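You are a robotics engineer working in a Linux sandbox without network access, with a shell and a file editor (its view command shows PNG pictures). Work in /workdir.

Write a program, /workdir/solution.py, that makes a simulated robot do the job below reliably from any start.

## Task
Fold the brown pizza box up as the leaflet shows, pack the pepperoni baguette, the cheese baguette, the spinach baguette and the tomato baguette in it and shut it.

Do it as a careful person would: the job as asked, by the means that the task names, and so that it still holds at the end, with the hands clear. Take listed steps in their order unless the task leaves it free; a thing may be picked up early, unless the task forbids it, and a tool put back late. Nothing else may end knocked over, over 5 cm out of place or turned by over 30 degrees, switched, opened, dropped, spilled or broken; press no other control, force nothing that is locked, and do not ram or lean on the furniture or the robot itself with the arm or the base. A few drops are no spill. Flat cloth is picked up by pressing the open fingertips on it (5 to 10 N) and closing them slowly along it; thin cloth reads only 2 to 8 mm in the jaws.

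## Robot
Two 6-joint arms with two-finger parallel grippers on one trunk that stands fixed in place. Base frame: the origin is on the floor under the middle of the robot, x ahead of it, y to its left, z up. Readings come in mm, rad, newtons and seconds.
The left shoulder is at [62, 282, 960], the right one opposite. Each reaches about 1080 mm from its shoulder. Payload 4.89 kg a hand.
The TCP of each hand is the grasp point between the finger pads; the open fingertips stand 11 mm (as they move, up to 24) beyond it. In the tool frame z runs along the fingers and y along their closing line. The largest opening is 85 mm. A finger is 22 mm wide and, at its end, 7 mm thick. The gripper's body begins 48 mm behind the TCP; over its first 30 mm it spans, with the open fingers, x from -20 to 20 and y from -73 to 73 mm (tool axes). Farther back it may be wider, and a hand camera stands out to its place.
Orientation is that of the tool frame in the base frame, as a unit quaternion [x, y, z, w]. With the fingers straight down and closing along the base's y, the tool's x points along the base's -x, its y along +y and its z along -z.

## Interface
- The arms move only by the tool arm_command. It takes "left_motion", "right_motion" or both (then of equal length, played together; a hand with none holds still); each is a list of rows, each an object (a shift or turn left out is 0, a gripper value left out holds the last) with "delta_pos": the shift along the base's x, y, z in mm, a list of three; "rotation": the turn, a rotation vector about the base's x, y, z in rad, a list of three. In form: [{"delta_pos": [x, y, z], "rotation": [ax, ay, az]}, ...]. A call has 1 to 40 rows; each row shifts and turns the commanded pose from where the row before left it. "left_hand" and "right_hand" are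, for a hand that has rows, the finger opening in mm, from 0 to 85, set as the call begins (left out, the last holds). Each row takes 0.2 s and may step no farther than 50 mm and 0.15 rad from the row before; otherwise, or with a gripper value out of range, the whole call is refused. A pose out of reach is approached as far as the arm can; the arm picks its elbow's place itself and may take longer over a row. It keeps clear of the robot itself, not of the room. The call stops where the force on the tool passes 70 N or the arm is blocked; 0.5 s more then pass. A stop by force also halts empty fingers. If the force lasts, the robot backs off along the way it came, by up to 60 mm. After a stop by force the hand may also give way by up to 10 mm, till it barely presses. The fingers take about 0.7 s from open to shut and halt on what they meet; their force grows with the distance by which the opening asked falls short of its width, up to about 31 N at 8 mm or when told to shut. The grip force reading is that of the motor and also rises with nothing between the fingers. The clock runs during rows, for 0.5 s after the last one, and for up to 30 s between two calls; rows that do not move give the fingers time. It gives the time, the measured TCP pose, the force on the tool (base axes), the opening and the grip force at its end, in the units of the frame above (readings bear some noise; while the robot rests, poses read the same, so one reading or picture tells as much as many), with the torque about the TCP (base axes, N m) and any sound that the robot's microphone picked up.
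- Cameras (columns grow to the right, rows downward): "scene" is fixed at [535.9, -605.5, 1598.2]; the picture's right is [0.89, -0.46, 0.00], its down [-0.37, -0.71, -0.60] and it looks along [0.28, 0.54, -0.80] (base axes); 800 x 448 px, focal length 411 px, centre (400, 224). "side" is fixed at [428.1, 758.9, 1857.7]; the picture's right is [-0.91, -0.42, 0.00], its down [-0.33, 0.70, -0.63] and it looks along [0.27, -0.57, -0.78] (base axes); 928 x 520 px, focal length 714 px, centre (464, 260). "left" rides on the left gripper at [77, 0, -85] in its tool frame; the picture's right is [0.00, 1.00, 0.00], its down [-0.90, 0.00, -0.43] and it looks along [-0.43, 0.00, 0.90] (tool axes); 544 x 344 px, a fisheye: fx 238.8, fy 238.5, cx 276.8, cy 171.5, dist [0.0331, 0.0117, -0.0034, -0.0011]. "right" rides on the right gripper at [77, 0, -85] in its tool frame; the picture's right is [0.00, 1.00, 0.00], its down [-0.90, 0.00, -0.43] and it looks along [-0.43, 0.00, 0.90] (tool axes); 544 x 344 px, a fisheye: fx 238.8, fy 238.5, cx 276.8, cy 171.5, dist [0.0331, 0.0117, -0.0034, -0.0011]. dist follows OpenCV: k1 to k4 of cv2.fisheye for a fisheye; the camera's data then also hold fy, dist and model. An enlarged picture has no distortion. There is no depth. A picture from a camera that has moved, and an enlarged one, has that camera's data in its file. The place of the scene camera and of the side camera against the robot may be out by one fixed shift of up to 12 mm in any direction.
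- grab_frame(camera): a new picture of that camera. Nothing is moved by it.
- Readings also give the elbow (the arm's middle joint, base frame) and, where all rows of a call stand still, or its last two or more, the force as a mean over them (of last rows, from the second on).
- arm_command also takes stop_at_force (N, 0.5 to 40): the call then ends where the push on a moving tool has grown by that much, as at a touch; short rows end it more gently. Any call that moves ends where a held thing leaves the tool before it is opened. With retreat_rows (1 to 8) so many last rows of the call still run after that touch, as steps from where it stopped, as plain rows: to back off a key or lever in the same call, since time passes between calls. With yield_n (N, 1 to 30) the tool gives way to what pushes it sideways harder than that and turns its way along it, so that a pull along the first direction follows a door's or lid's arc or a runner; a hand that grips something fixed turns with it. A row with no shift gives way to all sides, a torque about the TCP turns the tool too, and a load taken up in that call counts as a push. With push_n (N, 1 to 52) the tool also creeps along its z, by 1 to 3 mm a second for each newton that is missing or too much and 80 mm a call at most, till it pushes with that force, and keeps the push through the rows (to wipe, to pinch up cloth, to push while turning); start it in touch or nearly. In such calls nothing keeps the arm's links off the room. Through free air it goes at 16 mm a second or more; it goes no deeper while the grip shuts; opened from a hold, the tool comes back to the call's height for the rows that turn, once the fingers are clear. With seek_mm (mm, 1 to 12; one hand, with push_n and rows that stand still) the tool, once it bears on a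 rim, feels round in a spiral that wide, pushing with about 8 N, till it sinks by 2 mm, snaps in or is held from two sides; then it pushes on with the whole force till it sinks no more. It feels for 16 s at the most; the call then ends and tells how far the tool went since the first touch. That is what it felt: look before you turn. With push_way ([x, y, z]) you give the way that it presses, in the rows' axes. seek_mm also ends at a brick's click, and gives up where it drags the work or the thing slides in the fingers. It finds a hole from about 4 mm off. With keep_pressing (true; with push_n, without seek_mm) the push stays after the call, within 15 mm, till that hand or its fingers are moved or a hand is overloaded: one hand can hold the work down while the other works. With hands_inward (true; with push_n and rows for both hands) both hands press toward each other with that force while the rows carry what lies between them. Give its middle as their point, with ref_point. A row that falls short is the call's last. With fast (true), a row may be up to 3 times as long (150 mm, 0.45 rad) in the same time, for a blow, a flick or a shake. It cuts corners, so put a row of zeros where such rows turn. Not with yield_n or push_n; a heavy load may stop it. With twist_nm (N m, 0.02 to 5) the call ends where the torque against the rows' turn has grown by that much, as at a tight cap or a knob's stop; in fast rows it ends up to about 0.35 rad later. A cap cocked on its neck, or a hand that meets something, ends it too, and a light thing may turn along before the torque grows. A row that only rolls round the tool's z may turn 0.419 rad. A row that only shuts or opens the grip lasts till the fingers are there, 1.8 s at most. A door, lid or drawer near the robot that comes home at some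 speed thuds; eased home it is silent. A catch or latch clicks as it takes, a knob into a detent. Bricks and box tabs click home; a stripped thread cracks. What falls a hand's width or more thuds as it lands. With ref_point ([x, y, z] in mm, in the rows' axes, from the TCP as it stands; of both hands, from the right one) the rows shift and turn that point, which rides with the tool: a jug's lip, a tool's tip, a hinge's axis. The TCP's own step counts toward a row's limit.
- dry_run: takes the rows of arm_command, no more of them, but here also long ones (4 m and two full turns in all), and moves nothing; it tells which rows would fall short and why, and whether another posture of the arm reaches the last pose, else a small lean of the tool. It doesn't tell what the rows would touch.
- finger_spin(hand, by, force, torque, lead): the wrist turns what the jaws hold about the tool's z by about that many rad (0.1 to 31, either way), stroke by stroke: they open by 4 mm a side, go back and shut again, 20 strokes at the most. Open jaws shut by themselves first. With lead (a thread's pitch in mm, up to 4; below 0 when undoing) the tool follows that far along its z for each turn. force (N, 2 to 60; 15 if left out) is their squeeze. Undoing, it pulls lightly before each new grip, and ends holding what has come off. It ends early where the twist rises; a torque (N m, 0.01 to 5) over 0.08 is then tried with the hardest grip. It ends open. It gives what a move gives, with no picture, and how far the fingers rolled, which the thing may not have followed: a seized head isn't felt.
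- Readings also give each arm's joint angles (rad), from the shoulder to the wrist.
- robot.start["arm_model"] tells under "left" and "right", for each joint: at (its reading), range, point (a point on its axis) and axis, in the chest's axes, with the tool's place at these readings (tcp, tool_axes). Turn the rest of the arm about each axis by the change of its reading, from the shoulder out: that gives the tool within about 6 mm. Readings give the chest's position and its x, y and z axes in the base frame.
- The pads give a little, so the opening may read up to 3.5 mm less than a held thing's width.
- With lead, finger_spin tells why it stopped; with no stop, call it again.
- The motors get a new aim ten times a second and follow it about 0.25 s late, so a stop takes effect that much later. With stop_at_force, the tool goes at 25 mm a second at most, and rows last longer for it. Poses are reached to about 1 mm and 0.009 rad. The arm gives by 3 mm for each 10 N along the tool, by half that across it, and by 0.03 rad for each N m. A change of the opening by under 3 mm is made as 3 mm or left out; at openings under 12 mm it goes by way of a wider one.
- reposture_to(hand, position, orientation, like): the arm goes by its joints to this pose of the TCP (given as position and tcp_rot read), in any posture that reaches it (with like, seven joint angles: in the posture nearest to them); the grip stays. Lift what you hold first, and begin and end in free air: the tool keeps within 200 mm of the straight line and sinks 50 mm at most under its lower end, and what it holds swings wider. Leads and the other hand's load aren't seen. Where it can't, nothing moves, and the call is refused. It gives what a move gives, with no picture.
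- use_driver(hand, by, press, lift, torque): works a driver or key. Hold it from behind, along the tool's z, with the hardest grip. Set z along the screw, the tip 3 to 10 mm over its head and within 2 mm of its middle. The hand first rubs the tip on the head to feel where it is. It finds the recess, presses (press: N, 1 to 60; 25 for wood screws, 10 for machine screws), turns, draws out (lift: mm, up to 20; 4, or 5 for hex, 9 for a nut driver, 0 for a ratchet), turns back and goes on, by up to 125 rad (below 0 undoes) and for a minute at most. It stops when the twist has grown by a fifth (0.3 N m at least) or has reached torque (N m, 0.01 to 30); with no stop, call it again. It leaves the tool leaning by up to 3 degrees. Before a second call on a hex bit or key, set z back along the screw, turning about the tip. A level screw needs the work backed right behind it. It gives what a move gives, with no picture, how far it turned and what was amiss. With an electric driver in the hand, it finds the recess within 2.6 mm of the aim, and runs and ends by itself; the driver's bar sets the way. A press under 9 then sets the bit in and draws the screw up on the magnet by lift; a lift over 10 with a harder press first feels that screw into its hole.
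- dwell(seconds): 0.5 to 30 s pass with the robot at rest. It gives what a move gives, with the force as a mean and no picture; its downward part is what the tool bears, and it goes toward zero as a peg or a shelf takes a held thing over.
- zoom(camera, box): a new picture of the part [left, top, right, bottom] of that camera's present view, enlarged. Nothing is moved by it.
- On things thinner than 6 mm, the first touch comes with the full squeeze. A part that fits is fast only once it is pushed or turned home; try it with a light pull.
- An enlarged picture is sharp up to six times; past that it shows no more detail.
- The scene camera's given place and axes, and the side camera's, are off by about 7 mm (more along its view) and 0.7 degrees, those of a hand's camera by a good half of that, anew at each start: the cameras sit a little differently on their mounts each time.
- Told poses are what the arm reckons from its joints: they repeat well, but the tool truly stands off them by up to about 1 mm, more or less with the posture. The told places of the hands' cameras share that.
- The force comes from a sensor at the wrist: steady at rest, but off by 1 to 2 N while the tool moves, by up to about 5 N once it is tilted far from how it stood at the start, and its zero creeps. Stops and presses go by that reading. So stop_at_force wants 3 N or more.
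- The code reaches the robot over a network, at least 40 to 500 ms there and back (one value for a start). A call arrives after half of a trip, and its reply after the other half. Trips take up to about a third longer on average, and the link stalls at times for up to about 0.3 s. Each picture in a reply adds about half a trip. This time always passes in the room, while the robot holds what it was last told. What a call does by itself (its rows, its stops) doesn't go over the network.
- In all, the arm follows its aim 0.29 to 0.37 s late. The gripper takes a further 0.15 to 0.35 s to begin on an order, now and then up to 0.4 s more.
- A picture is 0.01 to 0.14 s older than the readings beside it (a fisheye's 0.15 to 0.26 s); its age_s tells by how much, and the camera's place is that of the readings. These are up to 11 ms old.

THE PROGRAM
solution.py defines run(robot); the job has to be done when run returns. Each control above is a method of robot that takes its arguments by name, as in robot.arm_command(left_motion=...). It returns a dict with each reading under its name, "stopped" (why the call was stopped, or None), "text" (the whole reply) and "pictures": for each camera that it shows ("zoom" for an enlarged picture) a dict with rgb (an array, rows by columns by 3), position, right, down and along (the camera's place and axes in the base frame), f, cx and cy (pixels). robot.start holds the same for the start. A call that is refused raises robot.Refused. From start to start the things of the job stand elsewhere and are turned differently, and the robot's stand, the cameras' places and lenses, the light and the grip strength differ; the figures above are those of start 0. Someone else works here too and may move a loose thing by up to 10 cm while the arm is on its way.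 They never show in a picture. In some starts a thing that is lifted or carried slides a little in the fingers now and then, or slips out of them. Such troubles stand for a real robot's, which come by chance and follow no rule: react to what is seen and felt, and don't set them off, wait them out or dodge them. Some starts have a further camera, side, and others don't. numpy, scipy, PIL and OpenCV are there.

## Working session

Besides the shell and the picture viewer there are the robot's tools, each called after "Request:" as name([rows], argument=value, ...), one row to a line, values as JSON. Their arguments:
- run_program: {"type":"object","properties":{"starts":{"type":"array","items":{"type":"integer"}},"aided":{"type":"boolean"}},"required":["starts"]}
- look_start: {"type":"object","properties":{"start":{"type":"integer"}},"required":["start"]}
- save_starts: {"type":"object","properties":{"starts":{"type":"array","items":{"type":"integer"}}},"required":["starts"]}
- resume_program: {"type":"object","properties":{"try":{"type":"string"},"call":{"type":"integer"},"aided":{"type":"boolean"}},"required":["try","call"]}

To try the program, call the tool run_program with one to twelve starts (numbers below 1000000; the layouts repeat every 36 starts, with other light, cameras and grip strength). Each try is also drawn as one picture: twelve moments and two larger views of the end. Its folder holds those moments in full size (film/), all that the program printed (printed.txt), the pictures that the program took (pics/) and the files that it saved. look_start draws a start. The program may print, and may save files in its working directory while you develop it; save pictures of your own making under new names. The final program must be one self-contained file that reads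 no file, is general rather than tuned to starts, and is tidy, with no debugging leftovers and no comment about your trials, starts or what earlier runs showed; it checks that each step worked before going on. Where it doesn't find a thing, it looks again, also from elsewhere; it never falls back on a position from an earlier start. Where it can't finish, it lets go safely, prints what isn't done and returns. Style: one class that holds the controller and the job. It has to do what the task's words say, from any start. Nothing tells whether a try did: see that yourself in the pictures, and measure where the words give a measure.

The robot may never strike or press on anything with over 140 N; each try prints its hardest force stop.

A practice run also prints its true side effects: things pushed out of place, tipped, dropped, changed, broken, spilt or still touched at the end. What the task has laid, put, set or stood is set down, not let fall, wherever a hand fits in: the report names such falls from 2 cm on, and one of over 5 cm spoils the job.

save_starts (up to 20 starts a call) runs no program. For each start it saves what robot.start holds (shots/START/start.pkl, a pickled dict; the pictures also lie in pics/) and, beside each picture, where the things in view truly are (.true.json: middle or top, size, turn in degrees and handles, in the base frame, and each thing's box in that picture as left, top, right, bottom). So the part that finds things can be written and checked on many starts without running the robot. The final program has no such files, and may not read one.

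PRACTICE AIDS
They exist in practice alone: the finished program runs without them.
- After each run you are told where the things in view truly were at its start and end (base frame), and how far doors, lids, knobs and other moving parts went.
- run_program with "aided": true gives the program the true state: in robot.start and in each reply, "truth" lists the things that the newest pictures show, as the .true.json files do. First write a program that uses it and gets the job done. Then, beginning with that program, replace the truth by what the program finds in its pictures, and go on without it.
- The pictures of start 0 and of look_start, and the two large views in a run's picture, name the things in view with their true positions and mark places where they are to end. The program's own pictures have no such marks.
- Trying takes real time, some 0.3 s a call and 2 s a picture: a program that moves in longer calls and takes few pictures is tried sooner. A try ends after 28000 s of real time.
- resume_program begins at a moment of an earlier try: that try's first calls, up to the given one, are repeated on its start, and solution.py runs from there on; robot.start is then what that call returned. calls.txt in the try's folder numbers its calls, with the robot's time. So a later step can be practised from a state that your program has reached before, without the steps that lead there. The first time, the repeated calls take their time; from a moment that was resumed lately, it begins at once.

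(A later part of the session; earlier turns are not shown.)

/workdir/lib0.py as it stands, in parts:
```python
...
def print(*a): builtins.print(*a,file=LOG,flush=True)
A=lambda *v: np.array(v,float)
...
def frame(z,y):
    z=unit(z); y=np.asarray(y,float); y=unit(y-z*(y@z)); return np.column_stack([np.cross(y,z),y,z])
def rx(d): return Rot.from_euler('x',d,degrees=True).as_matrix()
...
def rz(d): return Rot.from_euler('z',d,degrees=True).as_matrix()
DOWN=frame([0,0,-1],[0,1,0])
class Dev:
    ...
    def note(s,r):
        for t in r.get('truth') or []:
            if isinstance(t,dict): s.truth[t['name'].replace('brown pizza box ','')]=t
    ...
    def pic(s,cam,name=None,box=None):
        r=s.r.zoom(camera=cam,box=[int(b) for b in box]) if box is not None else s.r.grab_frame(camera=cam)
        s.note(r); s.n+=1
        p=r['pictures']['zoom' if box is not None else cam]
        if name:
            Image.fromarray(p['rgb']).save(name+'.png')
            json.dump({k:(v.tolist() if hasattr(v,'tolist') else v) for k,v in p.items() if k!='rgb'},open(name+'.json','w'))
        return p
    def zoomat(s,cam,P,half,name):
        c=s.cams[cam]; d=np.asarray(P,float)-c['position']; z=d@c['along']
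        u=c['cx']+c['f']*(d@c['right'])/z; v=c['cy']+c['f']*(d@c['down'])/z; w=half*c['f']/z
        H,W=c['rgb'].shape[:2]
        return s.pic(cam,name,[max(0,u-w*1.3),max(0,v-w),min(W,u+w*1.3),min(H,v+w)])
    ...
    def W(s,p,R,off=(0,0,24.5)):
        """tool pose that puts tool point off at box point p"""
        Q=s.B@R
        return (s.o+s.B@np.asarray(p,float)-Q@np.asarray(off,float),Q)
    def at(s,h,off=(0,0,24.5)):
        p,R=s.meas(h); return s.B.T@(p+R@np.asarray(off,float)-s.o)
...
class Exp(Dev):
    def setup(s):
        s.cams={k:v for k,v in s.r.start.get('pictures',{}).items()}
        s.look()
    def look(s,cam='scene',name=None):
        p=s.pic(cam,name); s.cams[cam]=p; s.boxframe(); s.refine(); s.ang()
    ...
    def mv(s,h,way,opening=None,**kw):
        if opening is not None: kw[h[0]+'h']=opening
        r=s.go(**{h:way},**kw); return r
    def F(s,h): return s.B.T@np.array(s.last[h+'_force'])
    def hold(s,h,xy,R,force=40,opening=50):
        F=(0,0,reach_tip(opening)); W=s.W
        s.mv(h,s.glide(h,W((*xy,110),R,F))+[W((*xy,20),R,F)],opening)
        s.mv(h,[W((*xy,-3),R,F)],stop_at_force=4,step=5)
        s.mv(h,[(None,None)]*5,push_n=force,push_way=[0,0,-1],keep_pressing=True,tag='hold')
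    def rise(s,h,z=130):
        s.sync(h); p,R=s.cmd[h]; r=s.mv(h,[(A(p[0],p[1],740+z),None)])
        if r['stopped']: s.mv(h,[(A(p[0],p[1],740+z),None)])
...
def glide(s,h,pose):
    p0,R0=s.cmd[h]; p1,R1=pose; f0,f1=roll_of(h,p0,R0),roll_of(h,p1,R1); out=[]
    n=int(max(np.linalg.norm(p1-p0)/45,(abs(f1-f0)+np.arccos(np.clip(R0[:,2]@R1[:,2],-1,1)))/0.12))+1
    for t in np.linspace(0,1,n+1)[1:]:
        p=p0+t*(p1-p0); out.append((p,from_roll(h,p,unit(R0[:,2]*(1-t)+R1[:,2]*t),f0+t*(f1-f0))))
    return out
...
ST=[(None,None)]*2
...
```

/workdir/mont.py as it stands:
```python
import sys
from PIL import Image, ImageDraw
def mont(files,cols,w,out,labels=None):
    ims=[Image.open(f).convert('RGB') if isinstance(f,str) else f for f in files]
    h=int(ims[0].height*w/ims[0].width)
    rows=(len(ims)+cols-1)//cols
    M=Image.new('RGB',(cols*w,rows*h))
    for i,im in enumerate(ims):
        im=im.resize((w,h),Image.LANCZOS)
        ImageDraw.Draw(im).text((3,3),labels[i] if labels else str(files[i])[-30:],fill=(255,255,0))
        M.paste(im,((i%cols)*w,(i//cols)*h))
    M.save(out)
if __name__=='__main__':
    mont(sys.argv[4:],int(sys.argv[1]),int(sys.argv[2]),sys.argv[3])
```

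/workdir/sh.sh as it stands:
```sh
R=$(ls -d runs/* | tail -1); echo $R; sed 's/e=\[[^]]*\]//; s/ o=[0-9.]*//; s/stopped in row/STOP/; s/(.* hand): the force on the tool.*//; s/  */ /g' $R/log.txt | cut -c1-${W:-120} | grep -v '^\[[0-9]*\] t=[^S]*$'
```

```bash
cd /workdir && W=170 sh sh.sh| grep -v STOP | sed 's/ang .*\(rlw\|llw\|lf=\|ff=\|f=\)/&/' ; tail -1 $(ls -d runs/* | tail -1)/calls.txt
```

```text
runs/028_start14
 ang rbe=82 lbe=80 wt=80 iw=99 fw=90 rs=89 ls=89 rfe=90 [719, -112, 741, 172]
 ang rbe=82 lbe=80 wt=80 iw=99 fw=90 rs=89 ls=89 rfe=90 [719, -112, 741, 172]
[9] hold t=308.5 l tip=[ 1.5 -174. 5. ] F=[-6.3 3.2 37.3] 
 ang rbe=82 lbe=80 wt=80 iw=99 fw=90 rs=89 ls=89 rfe=90 [719, -112, 742, 172]
['brown pizza box', 'pepperoni baguette', 'inside', 'cheese baguette', 'spinach baguette', 'tomato baguette', 'back wall', 'right back ear', 'left back ear', 'wall top', 
edge [ -0.9 -345.1 0.9] 4.8 1 13.5
[15] stroke1 t=323.3 r tip=[ -0.5 -319.3 22. ] F=[ -3.2 -11.8 0.7] 
 ang rbe=82 lbe=80 wt=80 iw=99 fw=90 rs=89 ls=89 rfe=90 lf=28 [719, -112, 742, 172]
 ang rbe=82 lbe=80 wt=80 iw=99 fw=90 rs=89 ls=89 rfe=90 lf=8 [719, -112, 742, 172]
[17] stroke2 t=329.8 r tip=[ -0.1 -284. 31.6] F=[-2.2 -4.7 1.4] 
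 ang rbe=82 lbe=80 wt=80 iw=99 fw=90 rs=89 ls=89 rfe=90 lf=87 [719, -112, 742, 172]
[18] over t=333.1 r tip=[ 0.1 -251.9 7.5] F=[-0.3 0.2 4.6] 
 ang rbe=82 lbe=80 wt=80 iw=99 fw=90 rs=89 ls=89 rfe=90 lf=172 [719, -112, 742, 172]
 ang rbe=82 lbe=80 wt=80 iw=99 fw=90 rs=89 ls=89 rfe=90 lf=103 [719, -112, 742, 172]
edge [-158.7 -249.2 -2.9] 4.7 1 16.8
[26] stroke1 t=358.6 r tip=[-109.2 -250.1 6.3] F=[-12. 0.3 0. ] 
 ang rbe=82 lbe=80 wt=80 iw=99 fw=90 rs=89 ls=89 rfe=90 lf=103 rlw=28 [720, -112, 742, 173]
 ang rbe=82 lbe=80 wt=80 iw=99 fw=90 rs=89 ls=89 rfe=90 lf=103 rlw=9 [720, -112, 742, 173]
[28] stroke2 t=364.5 r tip=[ -70.9 -249. 19.3] F=[-5.4 0.8 1.5] 
 ang rbe=82 lbe=80 wt=80 iw=99 fw=90 rs=89 ls=89 rfe=90 lf=103 rlw=86 [720, -112, 742, 173]
[29] over t=367.8 r tip=[ -51.8 -248.9 14.5] F=[-3.1 0.7 4.4] 
 ang rbe=82 lbe=80 wt=80 iw=99 fw=90 rs=89 ls=89 rfe=90 lf=103 rlw=124 [720, -112, 742, 173]
 ang rbe=82 lbe=80 wt=80 iw=99 fw=90 rs=89 ls=89 rfe=90 lf=103 rlw=73 [721, -112, 742, 173]
edge [ 161.2 -250.3 1.1] 4.2 0 14.3
[35] stroke1 t=390.9 r tip=[ 111.6 -250.3 11.1] F=[ 8.7 -2.9 -0.7] 
 ang rbe=82 lbe=80 wt=80 iw=99 fw=90 rs=89 ls=89 rfe=90 lf=103 llw=30 rlw=73 [721, -112, 742, 173]
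 ang rbe=82 lbe=80 wt=80 iw=99 fw=90 rs=89 ls=89 rfe=90 lf=103 llw=10 rlw=73 [721, -112, 742, 173]
[37] stroke2 t=396.8 r tip=[ 74.6 -249.7 23.1] F=[ 4.3 -0.6 1.5] 
 ang rbe=82 lbe=80 wt=80 iw=99 fw=90 rs=89 ls=89 rfe=90 lf=103 llw=90 rlw=73 [721, -112, 742, 173]
[38] over t=400.1 r tip=[ 44.5 -249.7 8.1] F=[0.6 0.6 3.7] 
 ang rbe=82 lbe=80 wt=80 iw=99 fw=90 rs=89 ls=89 rfe=90 lf=103 llw=150 rlw=73 [721, -112, 742, 173]
 ang rbe=82 lbe=80 wt=80 iw=99 fw=90 rs=89 ls=89 rfe=90 lf=103 llw=89 rlw=73 [721, -112, 742, 173]
 ang rbe=82 lbe=80 wt=80 iw=99 fw=90 rs=89 ls=89 rfe=90 lf=103 llw=89 rlw=73 [721, -112, 742, 173]
156 417.0 s grab_frame
```

```bash
cd /workdir
cat >> lib0.py <<'EOF'
def E2(a): a=np.radians(a); return A(0,-np.cos(a),np.sin(a))
def lidpt(a,b,s,off=0,x=0): return A(x,-86.5,1.5)+53.2*E2(a)+s*E2(a+b)+off*E2(a+b+90)
def lid(s,h,tag='',F=(0,0,24.5)):
    T=s.truth; print(tag,'tip',s.at(h,F),'F',s.F(h),'bw,lid,flap',[T[k]['now'] for k in ('back wall','lid','lid flap')],'wings',[T[k]['now'] for k in ('right lid wing','left lid wing')],'ears',[T[k]['now'] for k in ('right back ear','left back ear')],s.B.T@(np.array(T['brown pizza box']['centre'])-s.o),[l[:60] for l in s.last['text'].split('\n') if 'heard' in l])
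Exp.lid=lid
EOF
cat > e11.py <<'EOF'
def run(robot):
    d=Exp(robot); d.setup(); W=d.W; d.look('side')
    RL=rx(-35)@rz(90)@DOWN
    d.hold('left',(0,30),RL)
    R0=frame([0,0,-1],np.cross([0,0,-1],[-1,0,0]))
    def G(a,tilt): return W(lidpt(a,0,163.3)+18*E2(90+tilt),rx(-tilt)@R0)
    d.mv('right',d.glide('right',W((0,-298,120),R0))+[G(0,0)],40)
    d.mv('right',ST*2,0); d.pic('right'); d.lid('right','pinch')
    def G(a,tilt): return W(lidpt(a,0.15*min(a,60),162)+18*E2(90+tilt),rx(-tilt)@R0)
    for a0,a1 in ((0,30),(30,55),(55,75)):
        d.mv('right',[G(a,max(0,a-45)*0.8) for a in np.linspace(a0,a1,8)]+ST); d.lid('right',a1)
    d.mv('right',[G(a,max(0,a-45)*0.8) for a in np.linspace(75,38,8)]+ST); d.lid('right','back')
    d.mv('right',ST*2,60); d.rise('right',300); d.look('scene','s1'); d.lid('right','free')
    R=rx(20)@rz(90)@DOWN
    d.mv('right',d.glide('right',W((0,-350,260),R))+[W((0,-340,70),R),W(lidpt(35,0,110,-22),R)],0)
    def P(a,b,s,off=-12): return W(lidpt(a,b,s,off),R)
    d.lid('right','under')
    d.mv('right',[P(a,0.15*a,120) for a in np.linspace(40,88,8)]+ST); d.lid('right','up')
    d.mv('right',[P(90,b,125) for b in np.linspace(15,30,4)]+ST); d.lid('right','30')
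    d.rise('left',120); d.mv('left',[W((0,250,200),RL)]); d.look('side'); d.lid('right','alone')
    for b in (45,60,70,76,82,88,92):
        d.mv('right',[P(90,b,130,-4)]+ST,step=10); d.lid('right',b)
    d.look('side');d.zoomat('side',d.o+d.B@A(0,0,40),160,'fa')
    d.mv('right',[P(90,80,130,-4)]+ST,step=5); d.lid('right','rel')
    d.rise('right',260); d.lid('right','free'); d.last=robot.dwell(seconds=10); d.note(d.last); d.lid('right','later')
    d.zoomat('side',d.o+d.B@A(0,0,40),160,'fb')
EOF
cat lib0.py e11.py > solution.py
```

```text
(no output)
```

Request:
resume_program(try="028_start14", call=156, aided=true)

```text
start 14: the program ran to its end; ended at 498 s after 35 calls; force stops 2, the hardest at 81 N; side effects: baguette board was pushed out of place; snack box lid is still touched; picture: runs/029_start14/film.png
truly, at the start (base frame, mm): brown pizza box middle [713.0, -110.0, 741.0], turned 172.0 degrees; pepperoni baguette middle [664.0, 251.0, 757.0], turned -108.0 degrees; brown pizza box inside top [713.0, -112.0, 743.0], turned 172.0 degrees; cheese baguette middle [739.0, 224.0, 757.0], turned -113.0 degrees; spinach baguette middle [814.0, 196.0, 757.0], turned -109.0 degrees; tomato baguette middle [889.0, 168.0, 757.0], turned -111.0 degrees; brown pizza box right back ear middle [553.0, -201.0, 741.0], turned to 0.0 degrees (shut 90.0, open 0.0); brown pizza box right side middle [569.0, -89.0, 741.0], turned to 0.0 degrees (shut 90.0, open 0.0); brown pizza box right lid wing middle [547.0, -313.0, 741.0], turned to 0.0 degrees (shut 90.0, open 0.0); brown pizza box back wall middle [697.0, -223.0, 741.0], turned to -0.0 degrees (shut 90.0, open 0.0); brown pizza box right front ear middle [586.0, 22.0, 741.0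], turned to -0.0 degrees (shut 90.0, open 0.0); brown pizza box lid middle [681.0, -329.0, 741.0], turned to 0.0 degrees (shut 90.0, open 0.0); baguette board middle [777.0, 210.0, 744.0], turned -110.0 degrees; brown pizza box front wall middle [730.0, 2.0, 741.0], turned to -0.0 degrees (shut 90.0, open 0.0); brown pizza box inner wall middle [738.0, 60.0, 741.0], turned to -0.0 degrees (shut 90.0, open 0.0); brown pizza box wall top middle [734.0, 31.0, 741.0], turned to -0.0 degrees (shut 90.0, open 0.0)
truly, at the end (base frame, mm): brown pizza box middle [755.0, 199.0, 752.0], turned 161.0 degrees; brown pizza box inside top [755.0, 197.0, 754.0], turned 161.0 degrees; cheese baguette middle [772.0, 371.0, 757.0], turned -112.0 degrees; spinach baguette middle [848.0, 345.0, 757.0], turned -108.0 degrees; tomato baguette middle [923.0, 318.0, 757.0], turned -110.0 degrees; brown pizza box lid flap middle [752.0, 189.0, 966.0], turned to 71.2 degrees (shut 90.0, open 0.0); brown pizza box lid middle [735.0, 140.0, 891.0], turned to 27.5 degrees (shut 90.0, open 0.0); brown pizza box left lid wing middle [851.0, 122.0, 887.0], turned to 88.7 degrees (shut 90.0, open 0.0); brown pizza box right lid wing middle [627.0, 197.0, 887.0], turned to 73.1 degrees (shut 90.0, open 0.0); brown pizza box back wall middle [727.0, 115.0, 789.0], turned to 76.7 degrees (shut 90.0, open 0.0); brown pizza box left back ear middle [815.0, 94.0, 789.0], turned to 88.6 degrees (shut 90.0, open 0.0); brown pizza box right back ear middle [644.0, 152.0, 789.0], turned to 88.5 degrees (shut 90.0, open 0.0); brown pizza box wall top middle [784.0, 283.0, 795.0], turned to 80.5 degrees (shut 90.0, open 0.0); brown pizza box left side middle [869.0, 163.0, 778.0], turned to 88.7 degrees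 (shut 90.0, open 0.0); brown pizza box right side middle [643.0, 240.0, 778.0], turned to 88.6 degrees (shut 90.0, open 0.0); brown pizza box inner wall middle [782.0, 277.0, 770.0], turned to 98.6 degrees (shut 90.0, open 0.0)
truly, parts that move: brown pizza box right back ear turns from 90 (shut) to 0 (open) degrees: 0 at the start, 0 to 99 on the way, 88.5 at the end; brown pizza box right side turns from 90 (shut) to 0 (open) degrees: 0 at the start, 0 to 88.8 on the way, 88.6 at the end; brown pizza box right lid wing turns from 90 (shut) to 0 (open) degrees: 0 at the start, 0 to 124.2 on the way, 73.1 at the end; brown pizza box back wall turns from 90 (shut) to 0 (open) degrees: -0 at the start, -0.1 to 90.8 on the way, 76.7 at the end; brown pizza box right front ear turns from 90 (shut) to 0 (open) degrees: -0 at the start, -0 to 89.7 on the way, 89.7 at the end; brown pizza box lid turns from 90 (shut) to 0 (open) degrees: 0 at the start, 0 to 40.4 on the way, 27.5 at the end; brown pizza box front wall turns from 90 (shut) to 0 (open) degrees: -0 at the start, -0 to 89.5 on the way, 89.5 at the end; brown pizza box inner wall turns from 90 (shut) to 0 (open) degrees: -0 at the start, -0 to 98.7 on the way, 98.6 at the end
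```

```bash
cd /workdir && W=190 sh sh.sh| grep -v 'STOP\|ang'; cd $(ls -d runs/* | tail -1) && python3 ../../mont.py 3 500 ../../v/m.png s1.png fa.png fb.png
```

```text
runs/029_start14
[5] hold t=424.7 l tip=[ 1.6 27.2 5.5] F=[-7.6 -2.4 37.1] 
pinch tip [ -1. -300.2 20. ] F [-0.1 6.9 0. ] bw,lid,flap [-0.0, 0.0, 88.6] wings [73.1, 88.8] ears [81.6, 80.3] [-0.4 2.3 1. ] []
30 tip [ -1.1 -264.2 136.8] F [ 0.3 3.1 -4.5] bw,lid,flap [23.9, 11.9, 53.9] wings [73.1, 88.8] ears [81.6, 80.3] [-0.4 2.3 1. ] []
55 tip [ -0.9 -186. 207.5] F [ 0.1 1.4 -5.9] bw,lid,flap [51.0, 12.9, 33.8] wings [73.1, 88.8] ears [81.6, 80.3] [-0.4 2.3 2. ] []
75 tip [ -0.8 -109.3 231.3] F [ 0.4 -0.7 -6.1] bw,lid,flap [72.4, 11.3, 30.2] wings [73.1, 88.8] ears [81.6, 80.3] [0.6 2.4 2. ] []
back tip [ 0.1 -244.3 164.7] F [ 1.2 4.1 -3.8] bw,lid,flap [38.1, 5.1, 46.2] wings [73.1, 88.8] ears [81.6, 80.3] [0.5 3.4 1. ] []
free tip [ -2.8 -248.6 275.5] F [ 0.1 0.3 -0.9] bw,lid,flap [25.3, 3.9, 59.3] wings [73.1, 88.8] ears [81.7, 81.6] [-0. 0.2 1. ] []
under tip [ -0.7 -233.2 76.3] F [ 0.1 -1.1 0. ] bw,lid,flap [25.3, 21.7, 72.8] wings [73.1, 88.8] ears [81.7, 81.6] [0.6 3.3 1. ] []
up tip [ -0.7 -77.8 174. ] F [-0.6 -0.6 0. ] bw,lid,flap [82.8, 18.0, 72.8] wings [73.1, 88.8] ears [81.7, 81.6] [0.6 3.3 1. ] []
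30 tip [ -0.6 -35.9 168.8] F [ 0.4 -1.2 0. ] bw,lid,flap [90.5, 25.9, 72.8] wings [73.1, 88.8] ears [81.7, 81.6] [0.6 3.3 1. ] []
alone tip [ 16. -167.2 167.9] F [-0.2 0.2 -0.6] bw,lid,flap [59.4, 12.1, 71.2] wings [73.0, 88.7] ears [87.1, 87.1] [-0.4 0.1 2. ] []
45 tip [ 0.3 1.7 148.2] F [-0.8 -0.8 0.7] bw,lid,flap [90.5, 36.7, 71.2] wings [73.0, 88.7] ears [90.0, 90.0] [-13.6 19.9 12. ] []
60 tip [ 2. 21.3 129. ] F [-2.5 -7.2 13.1] bw,lid,flap [90.5, 40.3, 71.2] wings [72.5, 88.7] ears [90.1, 90.1] [-10. 52.3 1. ] []
[25] t=473.1 r tip=[ 3.3 31.3 118. ] F=[ -3.3 -10.1 28. ] SHORT 
70 tip [ 3.3 31.3 118. ] F [ -1.2 -10.6 28. ] bw,lid,flap [90.6, 40.4, 71.2] wings [72.5, 88.7] ears [91.6, 90.3] [-7.7 71.1 1. ] []
[26] t=474.7 r tip=[ 3.9 35.5 107.5] F=[ -4. -11.6 32.6] SHORT 
76 tip [ 3.9 35.5 107.5] F [ -1.6 -12.2 32.6] bw,lid,flap [90.6, 40.4, 71.2] wings [72.7, 88.7] ears [92.6, 91.4] [-6.2 83.6 1. ] []
[27] t=476.4 r tip=[ 4.1 36.3 107.2] F=[-11.2 -21.2 56.4] SHORT 
82 tip [ 4.1 36.3 107.2] F [ -6.8 -23. 56.4] bw,lid,flap [90.8, 40.4, 71.2] wings [72.7, 88.7] ears [98.0, 97.2] [-6.2 83.6 1. ] []
88 tip [ 5.3 37. 106.6] F [-1. -2.2 3.1] bw,lid,flap [90.8, 39.7, 71.2] wings [73.2, 88.7] ears [99.0, 99.4] [-4.8 87. 1. ] []
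92 tip [ 7.3 38. 103.8] F [-2.2 -2.2 2.8] bw,lid,flap [90.7, 39.7, 71.2] wings [73.2, 88.7] ears [96.4, 96.9] [-3.5 90.3 1. ] []
rel tip [ 2.2 39.1 86.9] F [-1.6 -7.2 12.6] bw,lid,flap [90.5, 40.1, 71.2] wings [73.1, 88.7] ears [91.1, 90.9] [ 8.1 106.1 1. ] []
[33] t=486.8 r tip=[ -1.3 41.3 206.7] F=[ 2.7 0.3 -47.5] SHORT stops so far: 2, the hardest at 81 N 
free tip [ -1.3 41.3 206.7] F [ 2.7 0.3 -47.5] bw,lid,flap [76.5, 27.5, 71.2] wings [73.1, 88.7] ears [88.5, 88.5] [ 7.1 107.1 13. ] []
later tip [ -1.6 41.3 206.8] F [ 2.5 0.2 -47.1] bw,lid,flap [76.7, 27.5, 71.2] wings [73.1, 88.7] ears [88.5, 88.6] [ 7.1 107.1 12. ] []
```

View /workdir/v/m.png

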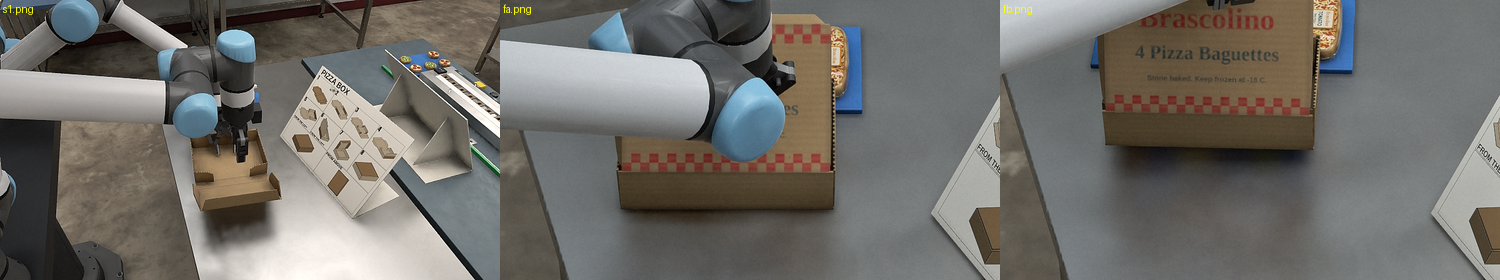

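```bash
cd /workdir; ls; cat lib0.py; cat e11.py
```

```text
e1.py
e10.py
e11.py
e2.py
e3.py
e4.py
e5.py
e6.py
e7.py
e8.py
e9.py
geo.py
hd9.py
lib0.py
maps.py
mont.py
pics
rect.py
runs
sh.sh
shots
solution.py
start0
summ.py
v
import numpy as np, json
from PIL import Image
from scipy.spatial.transform import Rotation as Rot
np.set_printoptions(precision=1,suppress=True,linewidth=200)
import builtins
LOG=open('log.txt','w')
def print(*a): builtins.print(*a,file=LOG,flush=True)
A=lambda *v: np.array(v,float)
def unit(v): v=np.asarray(v,float); return v/np.linalg.norm(v)
def frame(z,y):
    z=unit(z); y=np.asarray(y,float); y=unit(y-z*(y@z)); return np.column_stack([np.cross(y,z),y,z])
def rx(d): return Rot.from_euler('x',d,degrees=True).as_matrix()
def ry(d): return Rot.from_euler('y',d,degrees=True).as_matrix()
def rz(d): return Rot.from_euler('z',d,degrees=True).as_matrix()
DOWN=frame([0,0,-1],[0,1,0])
class Dev:
    def __init__(s,robot):
        s.r=robot; s.last=robot.start; s.cmd={}; s.n=0
        for h in ('left','right'): s.sync(h)
        s.truth={}
        s.note(robot.start)
    def note(s,r):
        for t in r.get('truth') or []:
            if isinstance(t,dict): s.truth[t['name'].replace('brown pizza box ','')]=t
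    def sync(s,h): s.cmd[h]=s.meas(h)
    def meas(s,h): return np.array(s.last[h+'_position'],float), Rot.from_quat(s.last[h+'_tcp_rot']).as_matrix()
    def rows(s,h,way,step=40,turn=0.13):
        p,R=s.cmd[h]; out=[]
        for q,Q in way:
            q=p if q is None else np.asarray(q,float); Q=R if Q is None else Q
            rv=Rot.from_matrix(Q@R.T).as_rotvec(); d=q-p
            n=max(1,int(np.ceil(max(np.linalg.norm(d)/step,np.linalg.norm(rv)/turn))))
            out+=[{'delta_pos':(d/n).tolist(),'rotation':(rv/n).tolist()}]*n
            p,R=q,Q
        return out,(p,R)
    def go(s,left=None,right=None,step=40,turn=0.13,lh=None,rh=None,tag='',**kw):
        rows={}
        for h,w in (('left',left),('right',right)):
            if w is not None: rows[h],s.cmd[h]=s.rows(h,w,step,turn)
        n=max(len(v) for v in rows.values())
        for h in rows: rows[h]=rows[h]+[{'delta_pos':[0,0,0]}]*(n-len(rows[h]))
        for i in range(0,n,40):
            a={h+'_motion':v[i:i+40] for h,v in rows.items()}
            if lh is not None: a['left_hand']=lh
            if rh is not None: a['right_hand']=rh
            r=s.r.arm_command(**a,**kw); s.last=r; s.note(r); s.n+=1
            if r['stopped']:
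                break
        msg=f"[{s.n}] {tag} t={r['t']}"
        for h in rows:
            p,R=s.meas(h)
            msg+=f" {h[0]} tip={s.at(h) if hasattr(s,'B') else p} e={p-s.cmd[h][0]} F={np.array(r[h+'_force'])} o={r[h+'_opening']}"
            if np.linalg.norm(p-s.cmd[h][0])>12 and not r['stopped'] and 'push_n' not in kw: msg+=' SHORT '+' '.join(l for l in r['text'].split('\n') if not l.startswith(('left','right','chest','t:','truth')))[:200]
            if r['stopped'] or 'push_n' in kw or 'yield_n' in kw: s.sync(h)
        print(msg, (r['stopped'] or '')[:60])
        return r
    def pic(s,cam,name=None,box=None):
        r=s.r.zoom(camera=cam,box=[int(b) for b in box]) if box is not None else s.r.grab_frame(camera=cam)
        s.note(r); s.n+=1
        p=r['pictures']['zoom' if box is not None else cam]
        if name:
            Image.fromarray(p['rgb']).save(name+'.png')
            json.dump({k:(v.tolist() if hasattr(v,'tolist') else v) for k,v in p.items() if k!='rgb'},open(name+'.json','w'))
        return p
    def zoomat(s,cam,P,half,name):
        c=s.cams[cam]; d=np.asarray(P,float)-c['position']; z=d@c['along']
        u=c['cx']+c['f']*(d@c['right'])/z; v=c['cy']+c['f']*(d@c['down'])/z; w=half*c['f']/z
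        H,W=c['rgb'].shape[:2]
        return s.pic(cam,name,[max(0,u-w*1.3),max(0,v-w),min(W,u+w*1.3),min(H,v+w)])
    def ang(s):
        print('   ang',' '.join(f"{''.join(w[0] for w in k.split())}={t['now']:.0f}" for k,t in s.truth.items() if 'now' in t and abs(t['now'])>0.4), [int(v) for v in s.truth['brown pizza box']['centre']+[s.truth['brown pizza box']['yaw']]] if 'brown pizza box' in s.truth else '')
    def boxframe(s):
        T=s.truth; b=T['brown pizza box']
        s.o=A(b['centre'][0],b['centre'][1],740); s.B=rz(b['yaw']+180)
    def W(s,p,R,off=(0,0,24.5)):
        """tool pose that puts tool point off at box point p"""
        Q=s.B@R
        return (s.o+s.B@np.asarray(p,float)-Q@np.asarray(off,float),Q)
    def at(s,h,off=(0,0,24.5)):
        p,R=s.meas(h); return s.B.T@(p+R@np.asarray(off,float)-s.o)
def camR(along,right):
    a=unit(along); r=np.asarray(right,float); r=unit(r-a*(r@a)); dn=np.cross(a,r)
    C=np.column_stack([[0,1,0],[-0.902,0,-0.4318],[-0.4318,0,0.902]])
    return Rot.from_matrix(np.column_stack([r,dn,a])@C.T).as_matrix()
UP=A(0,0,1)
def reach_tip(o): return np.interp(o,[0,20,48,70,85],[24.5,24,21,16,11])
class Exp(Dev):
    def setup(s):
        s.cams={k:v for k,v in s.r.start.get('pictures',{}).items()}
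        s.look()
    def look(s,cam='scene',name=None):
        p=s.pic(cam,name); s.cams[cam]=p; s.boxframe(); s.refine(); s.ang()
    def refine(s):
        T=s.truth; L={'right side':(-119,0),'left side':(119,0),'back wall':(0,-86.5),'front wall':(0,86.5)}
        P=[];Q=[]
        for k,v in L.items():
            if k in T: P.append(v); Q.append(T[k]['pivot'][:2])
        if 'lid' in T and 'back wall' in T and abs(T['back wall']['now'])<2: P.append((0,-139.7)); Q.append(T['lid']['pivot'][:2])
        P.append((0,0)); Q.append(T['brown pizza box']['centre'][:2])
        if len(P)<3: return
        P=np.array(P,float);Q=np.array(Q,float); p=P-P.mean(0); q=Q-Q.mean(0)
        a=np.arctan2((p[:,0]*q[:,1]-p[:,1]*q[:,0]).sum(),(p*q).sum()); s.B=rz(np.degrees(a)); s.o=A(*(Q.mean(0)-s.B[:2,:2]@P.mean(0)),740)
    def mv(s,h,way,opening=None,**kw):
        if opening is not None: kw[h[0]+'h']=opening
        r=s.go(**{h:way},**kw); return r
    def F(s,h): return s.B.T@np.array(s.last[h+'_force'])
    def hold(s,h,xy,R,force=40,opening=50):
        F=(0,0,reach_tip(opening)); W=s.W
        s.mv(h,s.glide(h,W((*xy,110),R,F))+[W((*xy,20),R,F)],opening)
        s.mv(h,[W((*xy,-3),R,F)],stop_at_force=4,step=5)
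        s.mv(h,[(None,None)]*5,push_n=force,push_way=[0,0,-1],keep_pressing=True,tag='hold')
    def rise(s,h,z=130):
        s.sync(h); p,R=s.cmd[h]; r=s.mv(h,[(A(p[0],p[1],740+z),None)])
        if r['stopped']: s.mv(h,[(A(p[0],p[1],740+z),None)])
    def lift(s,h,H,u,L,camside,over,name,push=14,first=30,lap=12,opening=85,upto=90,a2=10):
        H=A(*H,1.5); u=A(*u,0); W=s.W
        z=unit(-UP-5/opening*u); y=np.cross(z,A(*camside,0)); R=frame(z,y); F=(0,opening/2*np.sign(y@u),reach_tip(opening))
        E=H+u*(L+6)
        s.mv(h,s.glide(h,W(E+UP*110,R,F))+[W(E+UP*6,R,F)],opening)
        s.mv(h,[W(E-UP*5,R,F)],stop_at_force=3,step=2)
        E[2]=s.at(h,F)[2]; E-=u*9
        for k in range(4):
            s.mv(h,[W(E,R,F)]+[(None,None)]*2,step=3); f=s.F(h)@u; msg=f'{k} {f:.1f}'
            if f>push*0.85: break
            E-=u*min(3,(push-f)/2.2)
        c=s.at(h,F); pre=(c-E)@u; H0=E+u*pre-u*L; print('edge',c,round(pre,1),msg)
        def P(a,pre=0,lap=0):
            t=np.radians(a)
            if a<=90: return W(H0+u*(L-pre)*np.cos(t)+UP*max(0,(L-0.3*pre)*np.sin(t)-lap),R,F)
            return W(H0+(L-lap)*(u*np.cos(t)+UP*np.sin(t)),R,F)
        s.mv(h,[P(a,pre) for a in np.linspace(0,first,10)[1:]]+[(None,None)]*2,tag='stroke1'); s.ang()
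        s.mv(h,[P(first,-3),P(0,-4)]); s.ang()
        s.mv(h,[P(a,np.interp(a,[10,20,50],[0,pre,1]),min(lap,a*0.013*L)) for a in np.linspace(a2,upto,17)]+[(None,None)]*2,tag='stroke2'); s.ang()
        if over>90:
            s.mv(h,[P(a,0,lap) for a in np.linspace(95,over,10)]+[(None,None)]*2,tag='over'); s.note(s.r.dwell(seconds=8)); s.ang()
            s.mv(h,[P(a,0,lap) for a in np.linspace(over,91,5)]+[P(70,0,lap),P(60,-8,lap)])
            s.rise(h); s.ang()
        return R,F
    def ear(s,h,sx,sy,side,over,R):
        W=s.W; t=np.radians(side); zt=13; zc=22
        xh=sx*(119+zc/np.tan(t))
        def P(a,r=46,rho=12.5):
            a=np.radians(a); e=A(-sx*np.sin(a),sy*np.cos(a),0); n=A(sx*np.cos(a),sy*np.sin(a),0)
            return W(A(xh,sy*83.2,zt)+r*e+n*(rho+1.5),R)
        p0=P(-35)
        s.mv(h,s.glide(h,(p0[0]+UP*90,p0[1]))+[p0],0)
        s.mv(h,[P(a) for a in np.linspace(-25,25,7)]+[(None,None)]*2,tag='ear0'); s.ang(); s.mv(h,[P(a) for a in np.linspace(35,over,13)]+[(None,None)]*2,tag='ear'); s.note(s.r.dwell(seconds=6)); s.ang()
        s.mv(h,[P(a) for a in np.arange(over,49,-15)]); s.rise(h); s.ang()
def arm_axes(h,p,z):
    b=A(60,420 if h=='left' else -420,960); d=-134 if h=='left' else 134
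    w=p-242*z; q=w-b; rho=np.hypot(q[0],q[1]); a=np.arctan2(q[1],q[0])-np.arcsin(d/rho)
    er=A(np.cos(a),np.sin(a),0); et=A(-er[1],er[0],0); a5=unit(np.cross(z,et)); v=w-100*a5
    return a5, 817-np.hypot((v-b)@er,v[2]-b[2])
def roll_of(h,p,R):
    a5,_=arm_axes(h,p,R[:,2]); return np.arctan2(np.cross(-a5,R[:,0])@R[:,2],-a5@R[:,0])
def from_roll(h,p,z,phi):
    a5,_=arm_axes(h,p,z); x=-a5*np.cos(phi)+np.cross(z,-a5)*np.sin(phi); return np.column_stack([x,np.cross(z,x),z])
def glide(s,h,pose):
    p0,R0=s.cmd[h]; p1,R1=pose; f0,f1=roll_of(h,p0,R0),roll_of(h,p1,R1); out=[]
    n=int(max(np.linalg.norm(p1-p0)/45,(abs(f1-f0)+np.arccos(np.clip(R0[:,2]@R1[:,2],-1,1)))/0.12))+1
    for t in np.linspace(0,1,n+1)[1:]:
        p=p0+t*(p1-p0); out.append((p,from_roll(h,p,unit(R0[:,2]*(1-t)+R1[:,2]*t),f0+t*(f1-f0))))
    return out
Dev.glide=glide
def seat(s,h,H,u,L,camside,push=14,opening=85):
    H=A(*H,1.5); u=A(*u,0); W=s.W
    z=unit(-UP-5/opening*u); y=np.cross(z,A(*camside,0)); R=frame(z,y); F=(0,opening/2*np.sign(y@u),reach_tip(opening))
    E=H+u*(L+6)
    s.mv(h,s.glide(h,W(E+UP*110,R,F))+[W(E+UP*6,R,F)],opening)
    s.mv(h,[W(E-UP*5,R,F)],stop_at_force=3,step=2)
    E[2]=s.at(h,F)[2]; E-=u*9
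    for k in range(4):
        s.mv(h,[W(E,R,F)]+[(None,None)]*2,step=3); f=s.F(h)@u; msg=f'{k} {f:.1f}'
        if f>push*0.85: break
        E-=u*min(3,(push-f)/2.2)
    c=s.at(h,F); pre=(c-E)@u; H0=E+u*pre-u*L; print('edge',c,round(pre,1),msg)
    return R,F,H0,pre
Exp.seat=seat
ST=[(None,None)]*2
def fw(s,h,F,tag=''):
    T=s.truth; an=[T[k]['now'] for k in ('front wall','wall top','inner wall')]; al=np.radians(np.cumsum(an)); L=A(53,6.7,50.3)
    print(tag,'pad',s.at(h,F),'edge',A(86.5+L@np.cos(al),1.5+L@np.sin(al)),'F',s.F(h),an,'ears',[T[k]['now'] for k in ('left front ear','right front ear','left side','right side') if k in T],T['front wall']['pivot'])
Exp.fw=fw
def E2(a): a=np.radians(a); return A(0,-np.cos(a),np.sin(a))
def lidpt(a,b,s,off=0,x=0): return A(x,-86.5,1.5)+53.2*E2(a)+s*E2(a+b)+off*E2(a+b+90)
def lid(s,h,tag='',F=(0,0,24.5)):
    T=s.truth; print(tag,'tip',s.at(h,F),'F',s.F(h),'bw,lid,flap',[T[k]['now'] for k in ('back wall','lid','lid flap')],'wings',[T[k]['now'] for k in ('right lid wing','left lid wing')],'ears',[T[k]['now'] for k in ('right back ear','left back ear')],s.B.T@(np.array(T['brown pizza box']['centre'])-s.o),[l[:60] for l in s.last['text'].split('\n') if 'heard' in l])
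Exp.lid=lid
def run(robot):
    d=Exp(robot); d.setup(); W=d.W; d.look('side')
    RL=rx(-35)@rz(90)@DOWN
    d.hold('left',(0,30),RL)
    R0=frame([0,0,-1],np.cross([0,0,-1],[-1,0,0]))
    def G(a,tilt): return W(lidpt(a,0,163.3)+18*E2(90+tilt),rx(-tilt)@R0)
    d.mv('right',d.glide('right',W((0,-298,120),R0))+[G(0,0)],40)
    d.mv('right',ST*2,0); d.pic('right'); d.lid('right','pinch')
    def G(a,tilt): return W(lidpt(a,0.15*min(a,60),162)+18*E2(90+tilt),rx(-tilt)@R0)
    for a0,a1 in ((0,30),(30,55),(55,75)):
        d.mv('right',[G(a,max(0,a-45)*0.8) for a in np.linspace(a0,a1,8)]+ST); d.lid('right',a1)
    d.mv('right',[G(a,max(0,a-45)*0.8) for a in np.linspace(75,38,8)]+ST); d.lid('right','back')
    d.mv('right',ST*2,60); d.rise('right',300); d.look('scene','s1'); d.lid('right','free')
    R=rx(20)@rz(90)@DOWN
    d.mv('right',d.glide('right',W((0,-350,260),R))+[W((0,-340,70),R),W(lidpt(35,0,110,-22),R)],0)
    def P(a,b,s,off=-12): return W(lidpt(a,b,s,off),R)
    d.lid('right','under')
    d.mv('right',[P(a,0.15*a,120) for a in np.linspace(40,88,8)]+ST); d.lid('right','up')
    d.mv('right',[P(90,b,125) for b in np.linspace(15,30,4)]+ST); d.lid('right','30')
    d.rise('left',120); d.mv('left',[W((0,250,200),RL)]); d.look('side'); d.lid('right','alone')
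    for b in (45,60,70,76,82,88,92):
        d.mv('right',[P(90,b,130,-4)]+ST,step=10); d.lid('right',b)
    d.look('side');d.zoomat('side',d.o+d.B@A(0,0,40),160,'fa')
    d.mv('right',[P(90,80,130,-4)]+ST,step=5); d.lid('right','rel')
    d.rise('right',260); d.lid('right','free'); d.last=robot.dwell(seconds=10); d.note(d.last); d.lid('right','later')
    d.zoomat('side',d.o+d.B@A(0,0,40),160,'fb')
```

```bash
cd /workdir; ls runs; cat sh.sh
```

```text
003_start13
004_start0
005_start5
006_start5
007_start5
008_start5
009_start5
010_start5
011_start14
012_start14
013_start14
014_start14
015_start14
016_start14
017_start14
018_start14
019_start14
020_start14
021_start14
022_start14
023_start14
024_start14
025_start14
026_start14
027_start14
028_start14
029_start14
R=$(ls -d runs/* | tail -1); echo $R; sed 's/e=\[[^]]*\]//; s/ o=[0-9.]*//; s/stopped in row/STOP/; s/(.* hand): the force on the tool.*//; s/  */ /g' $R/log.txt | cut -c1-${W:-120} | grep -v '^\[[0-9]*\] t=[^S]*$'
```

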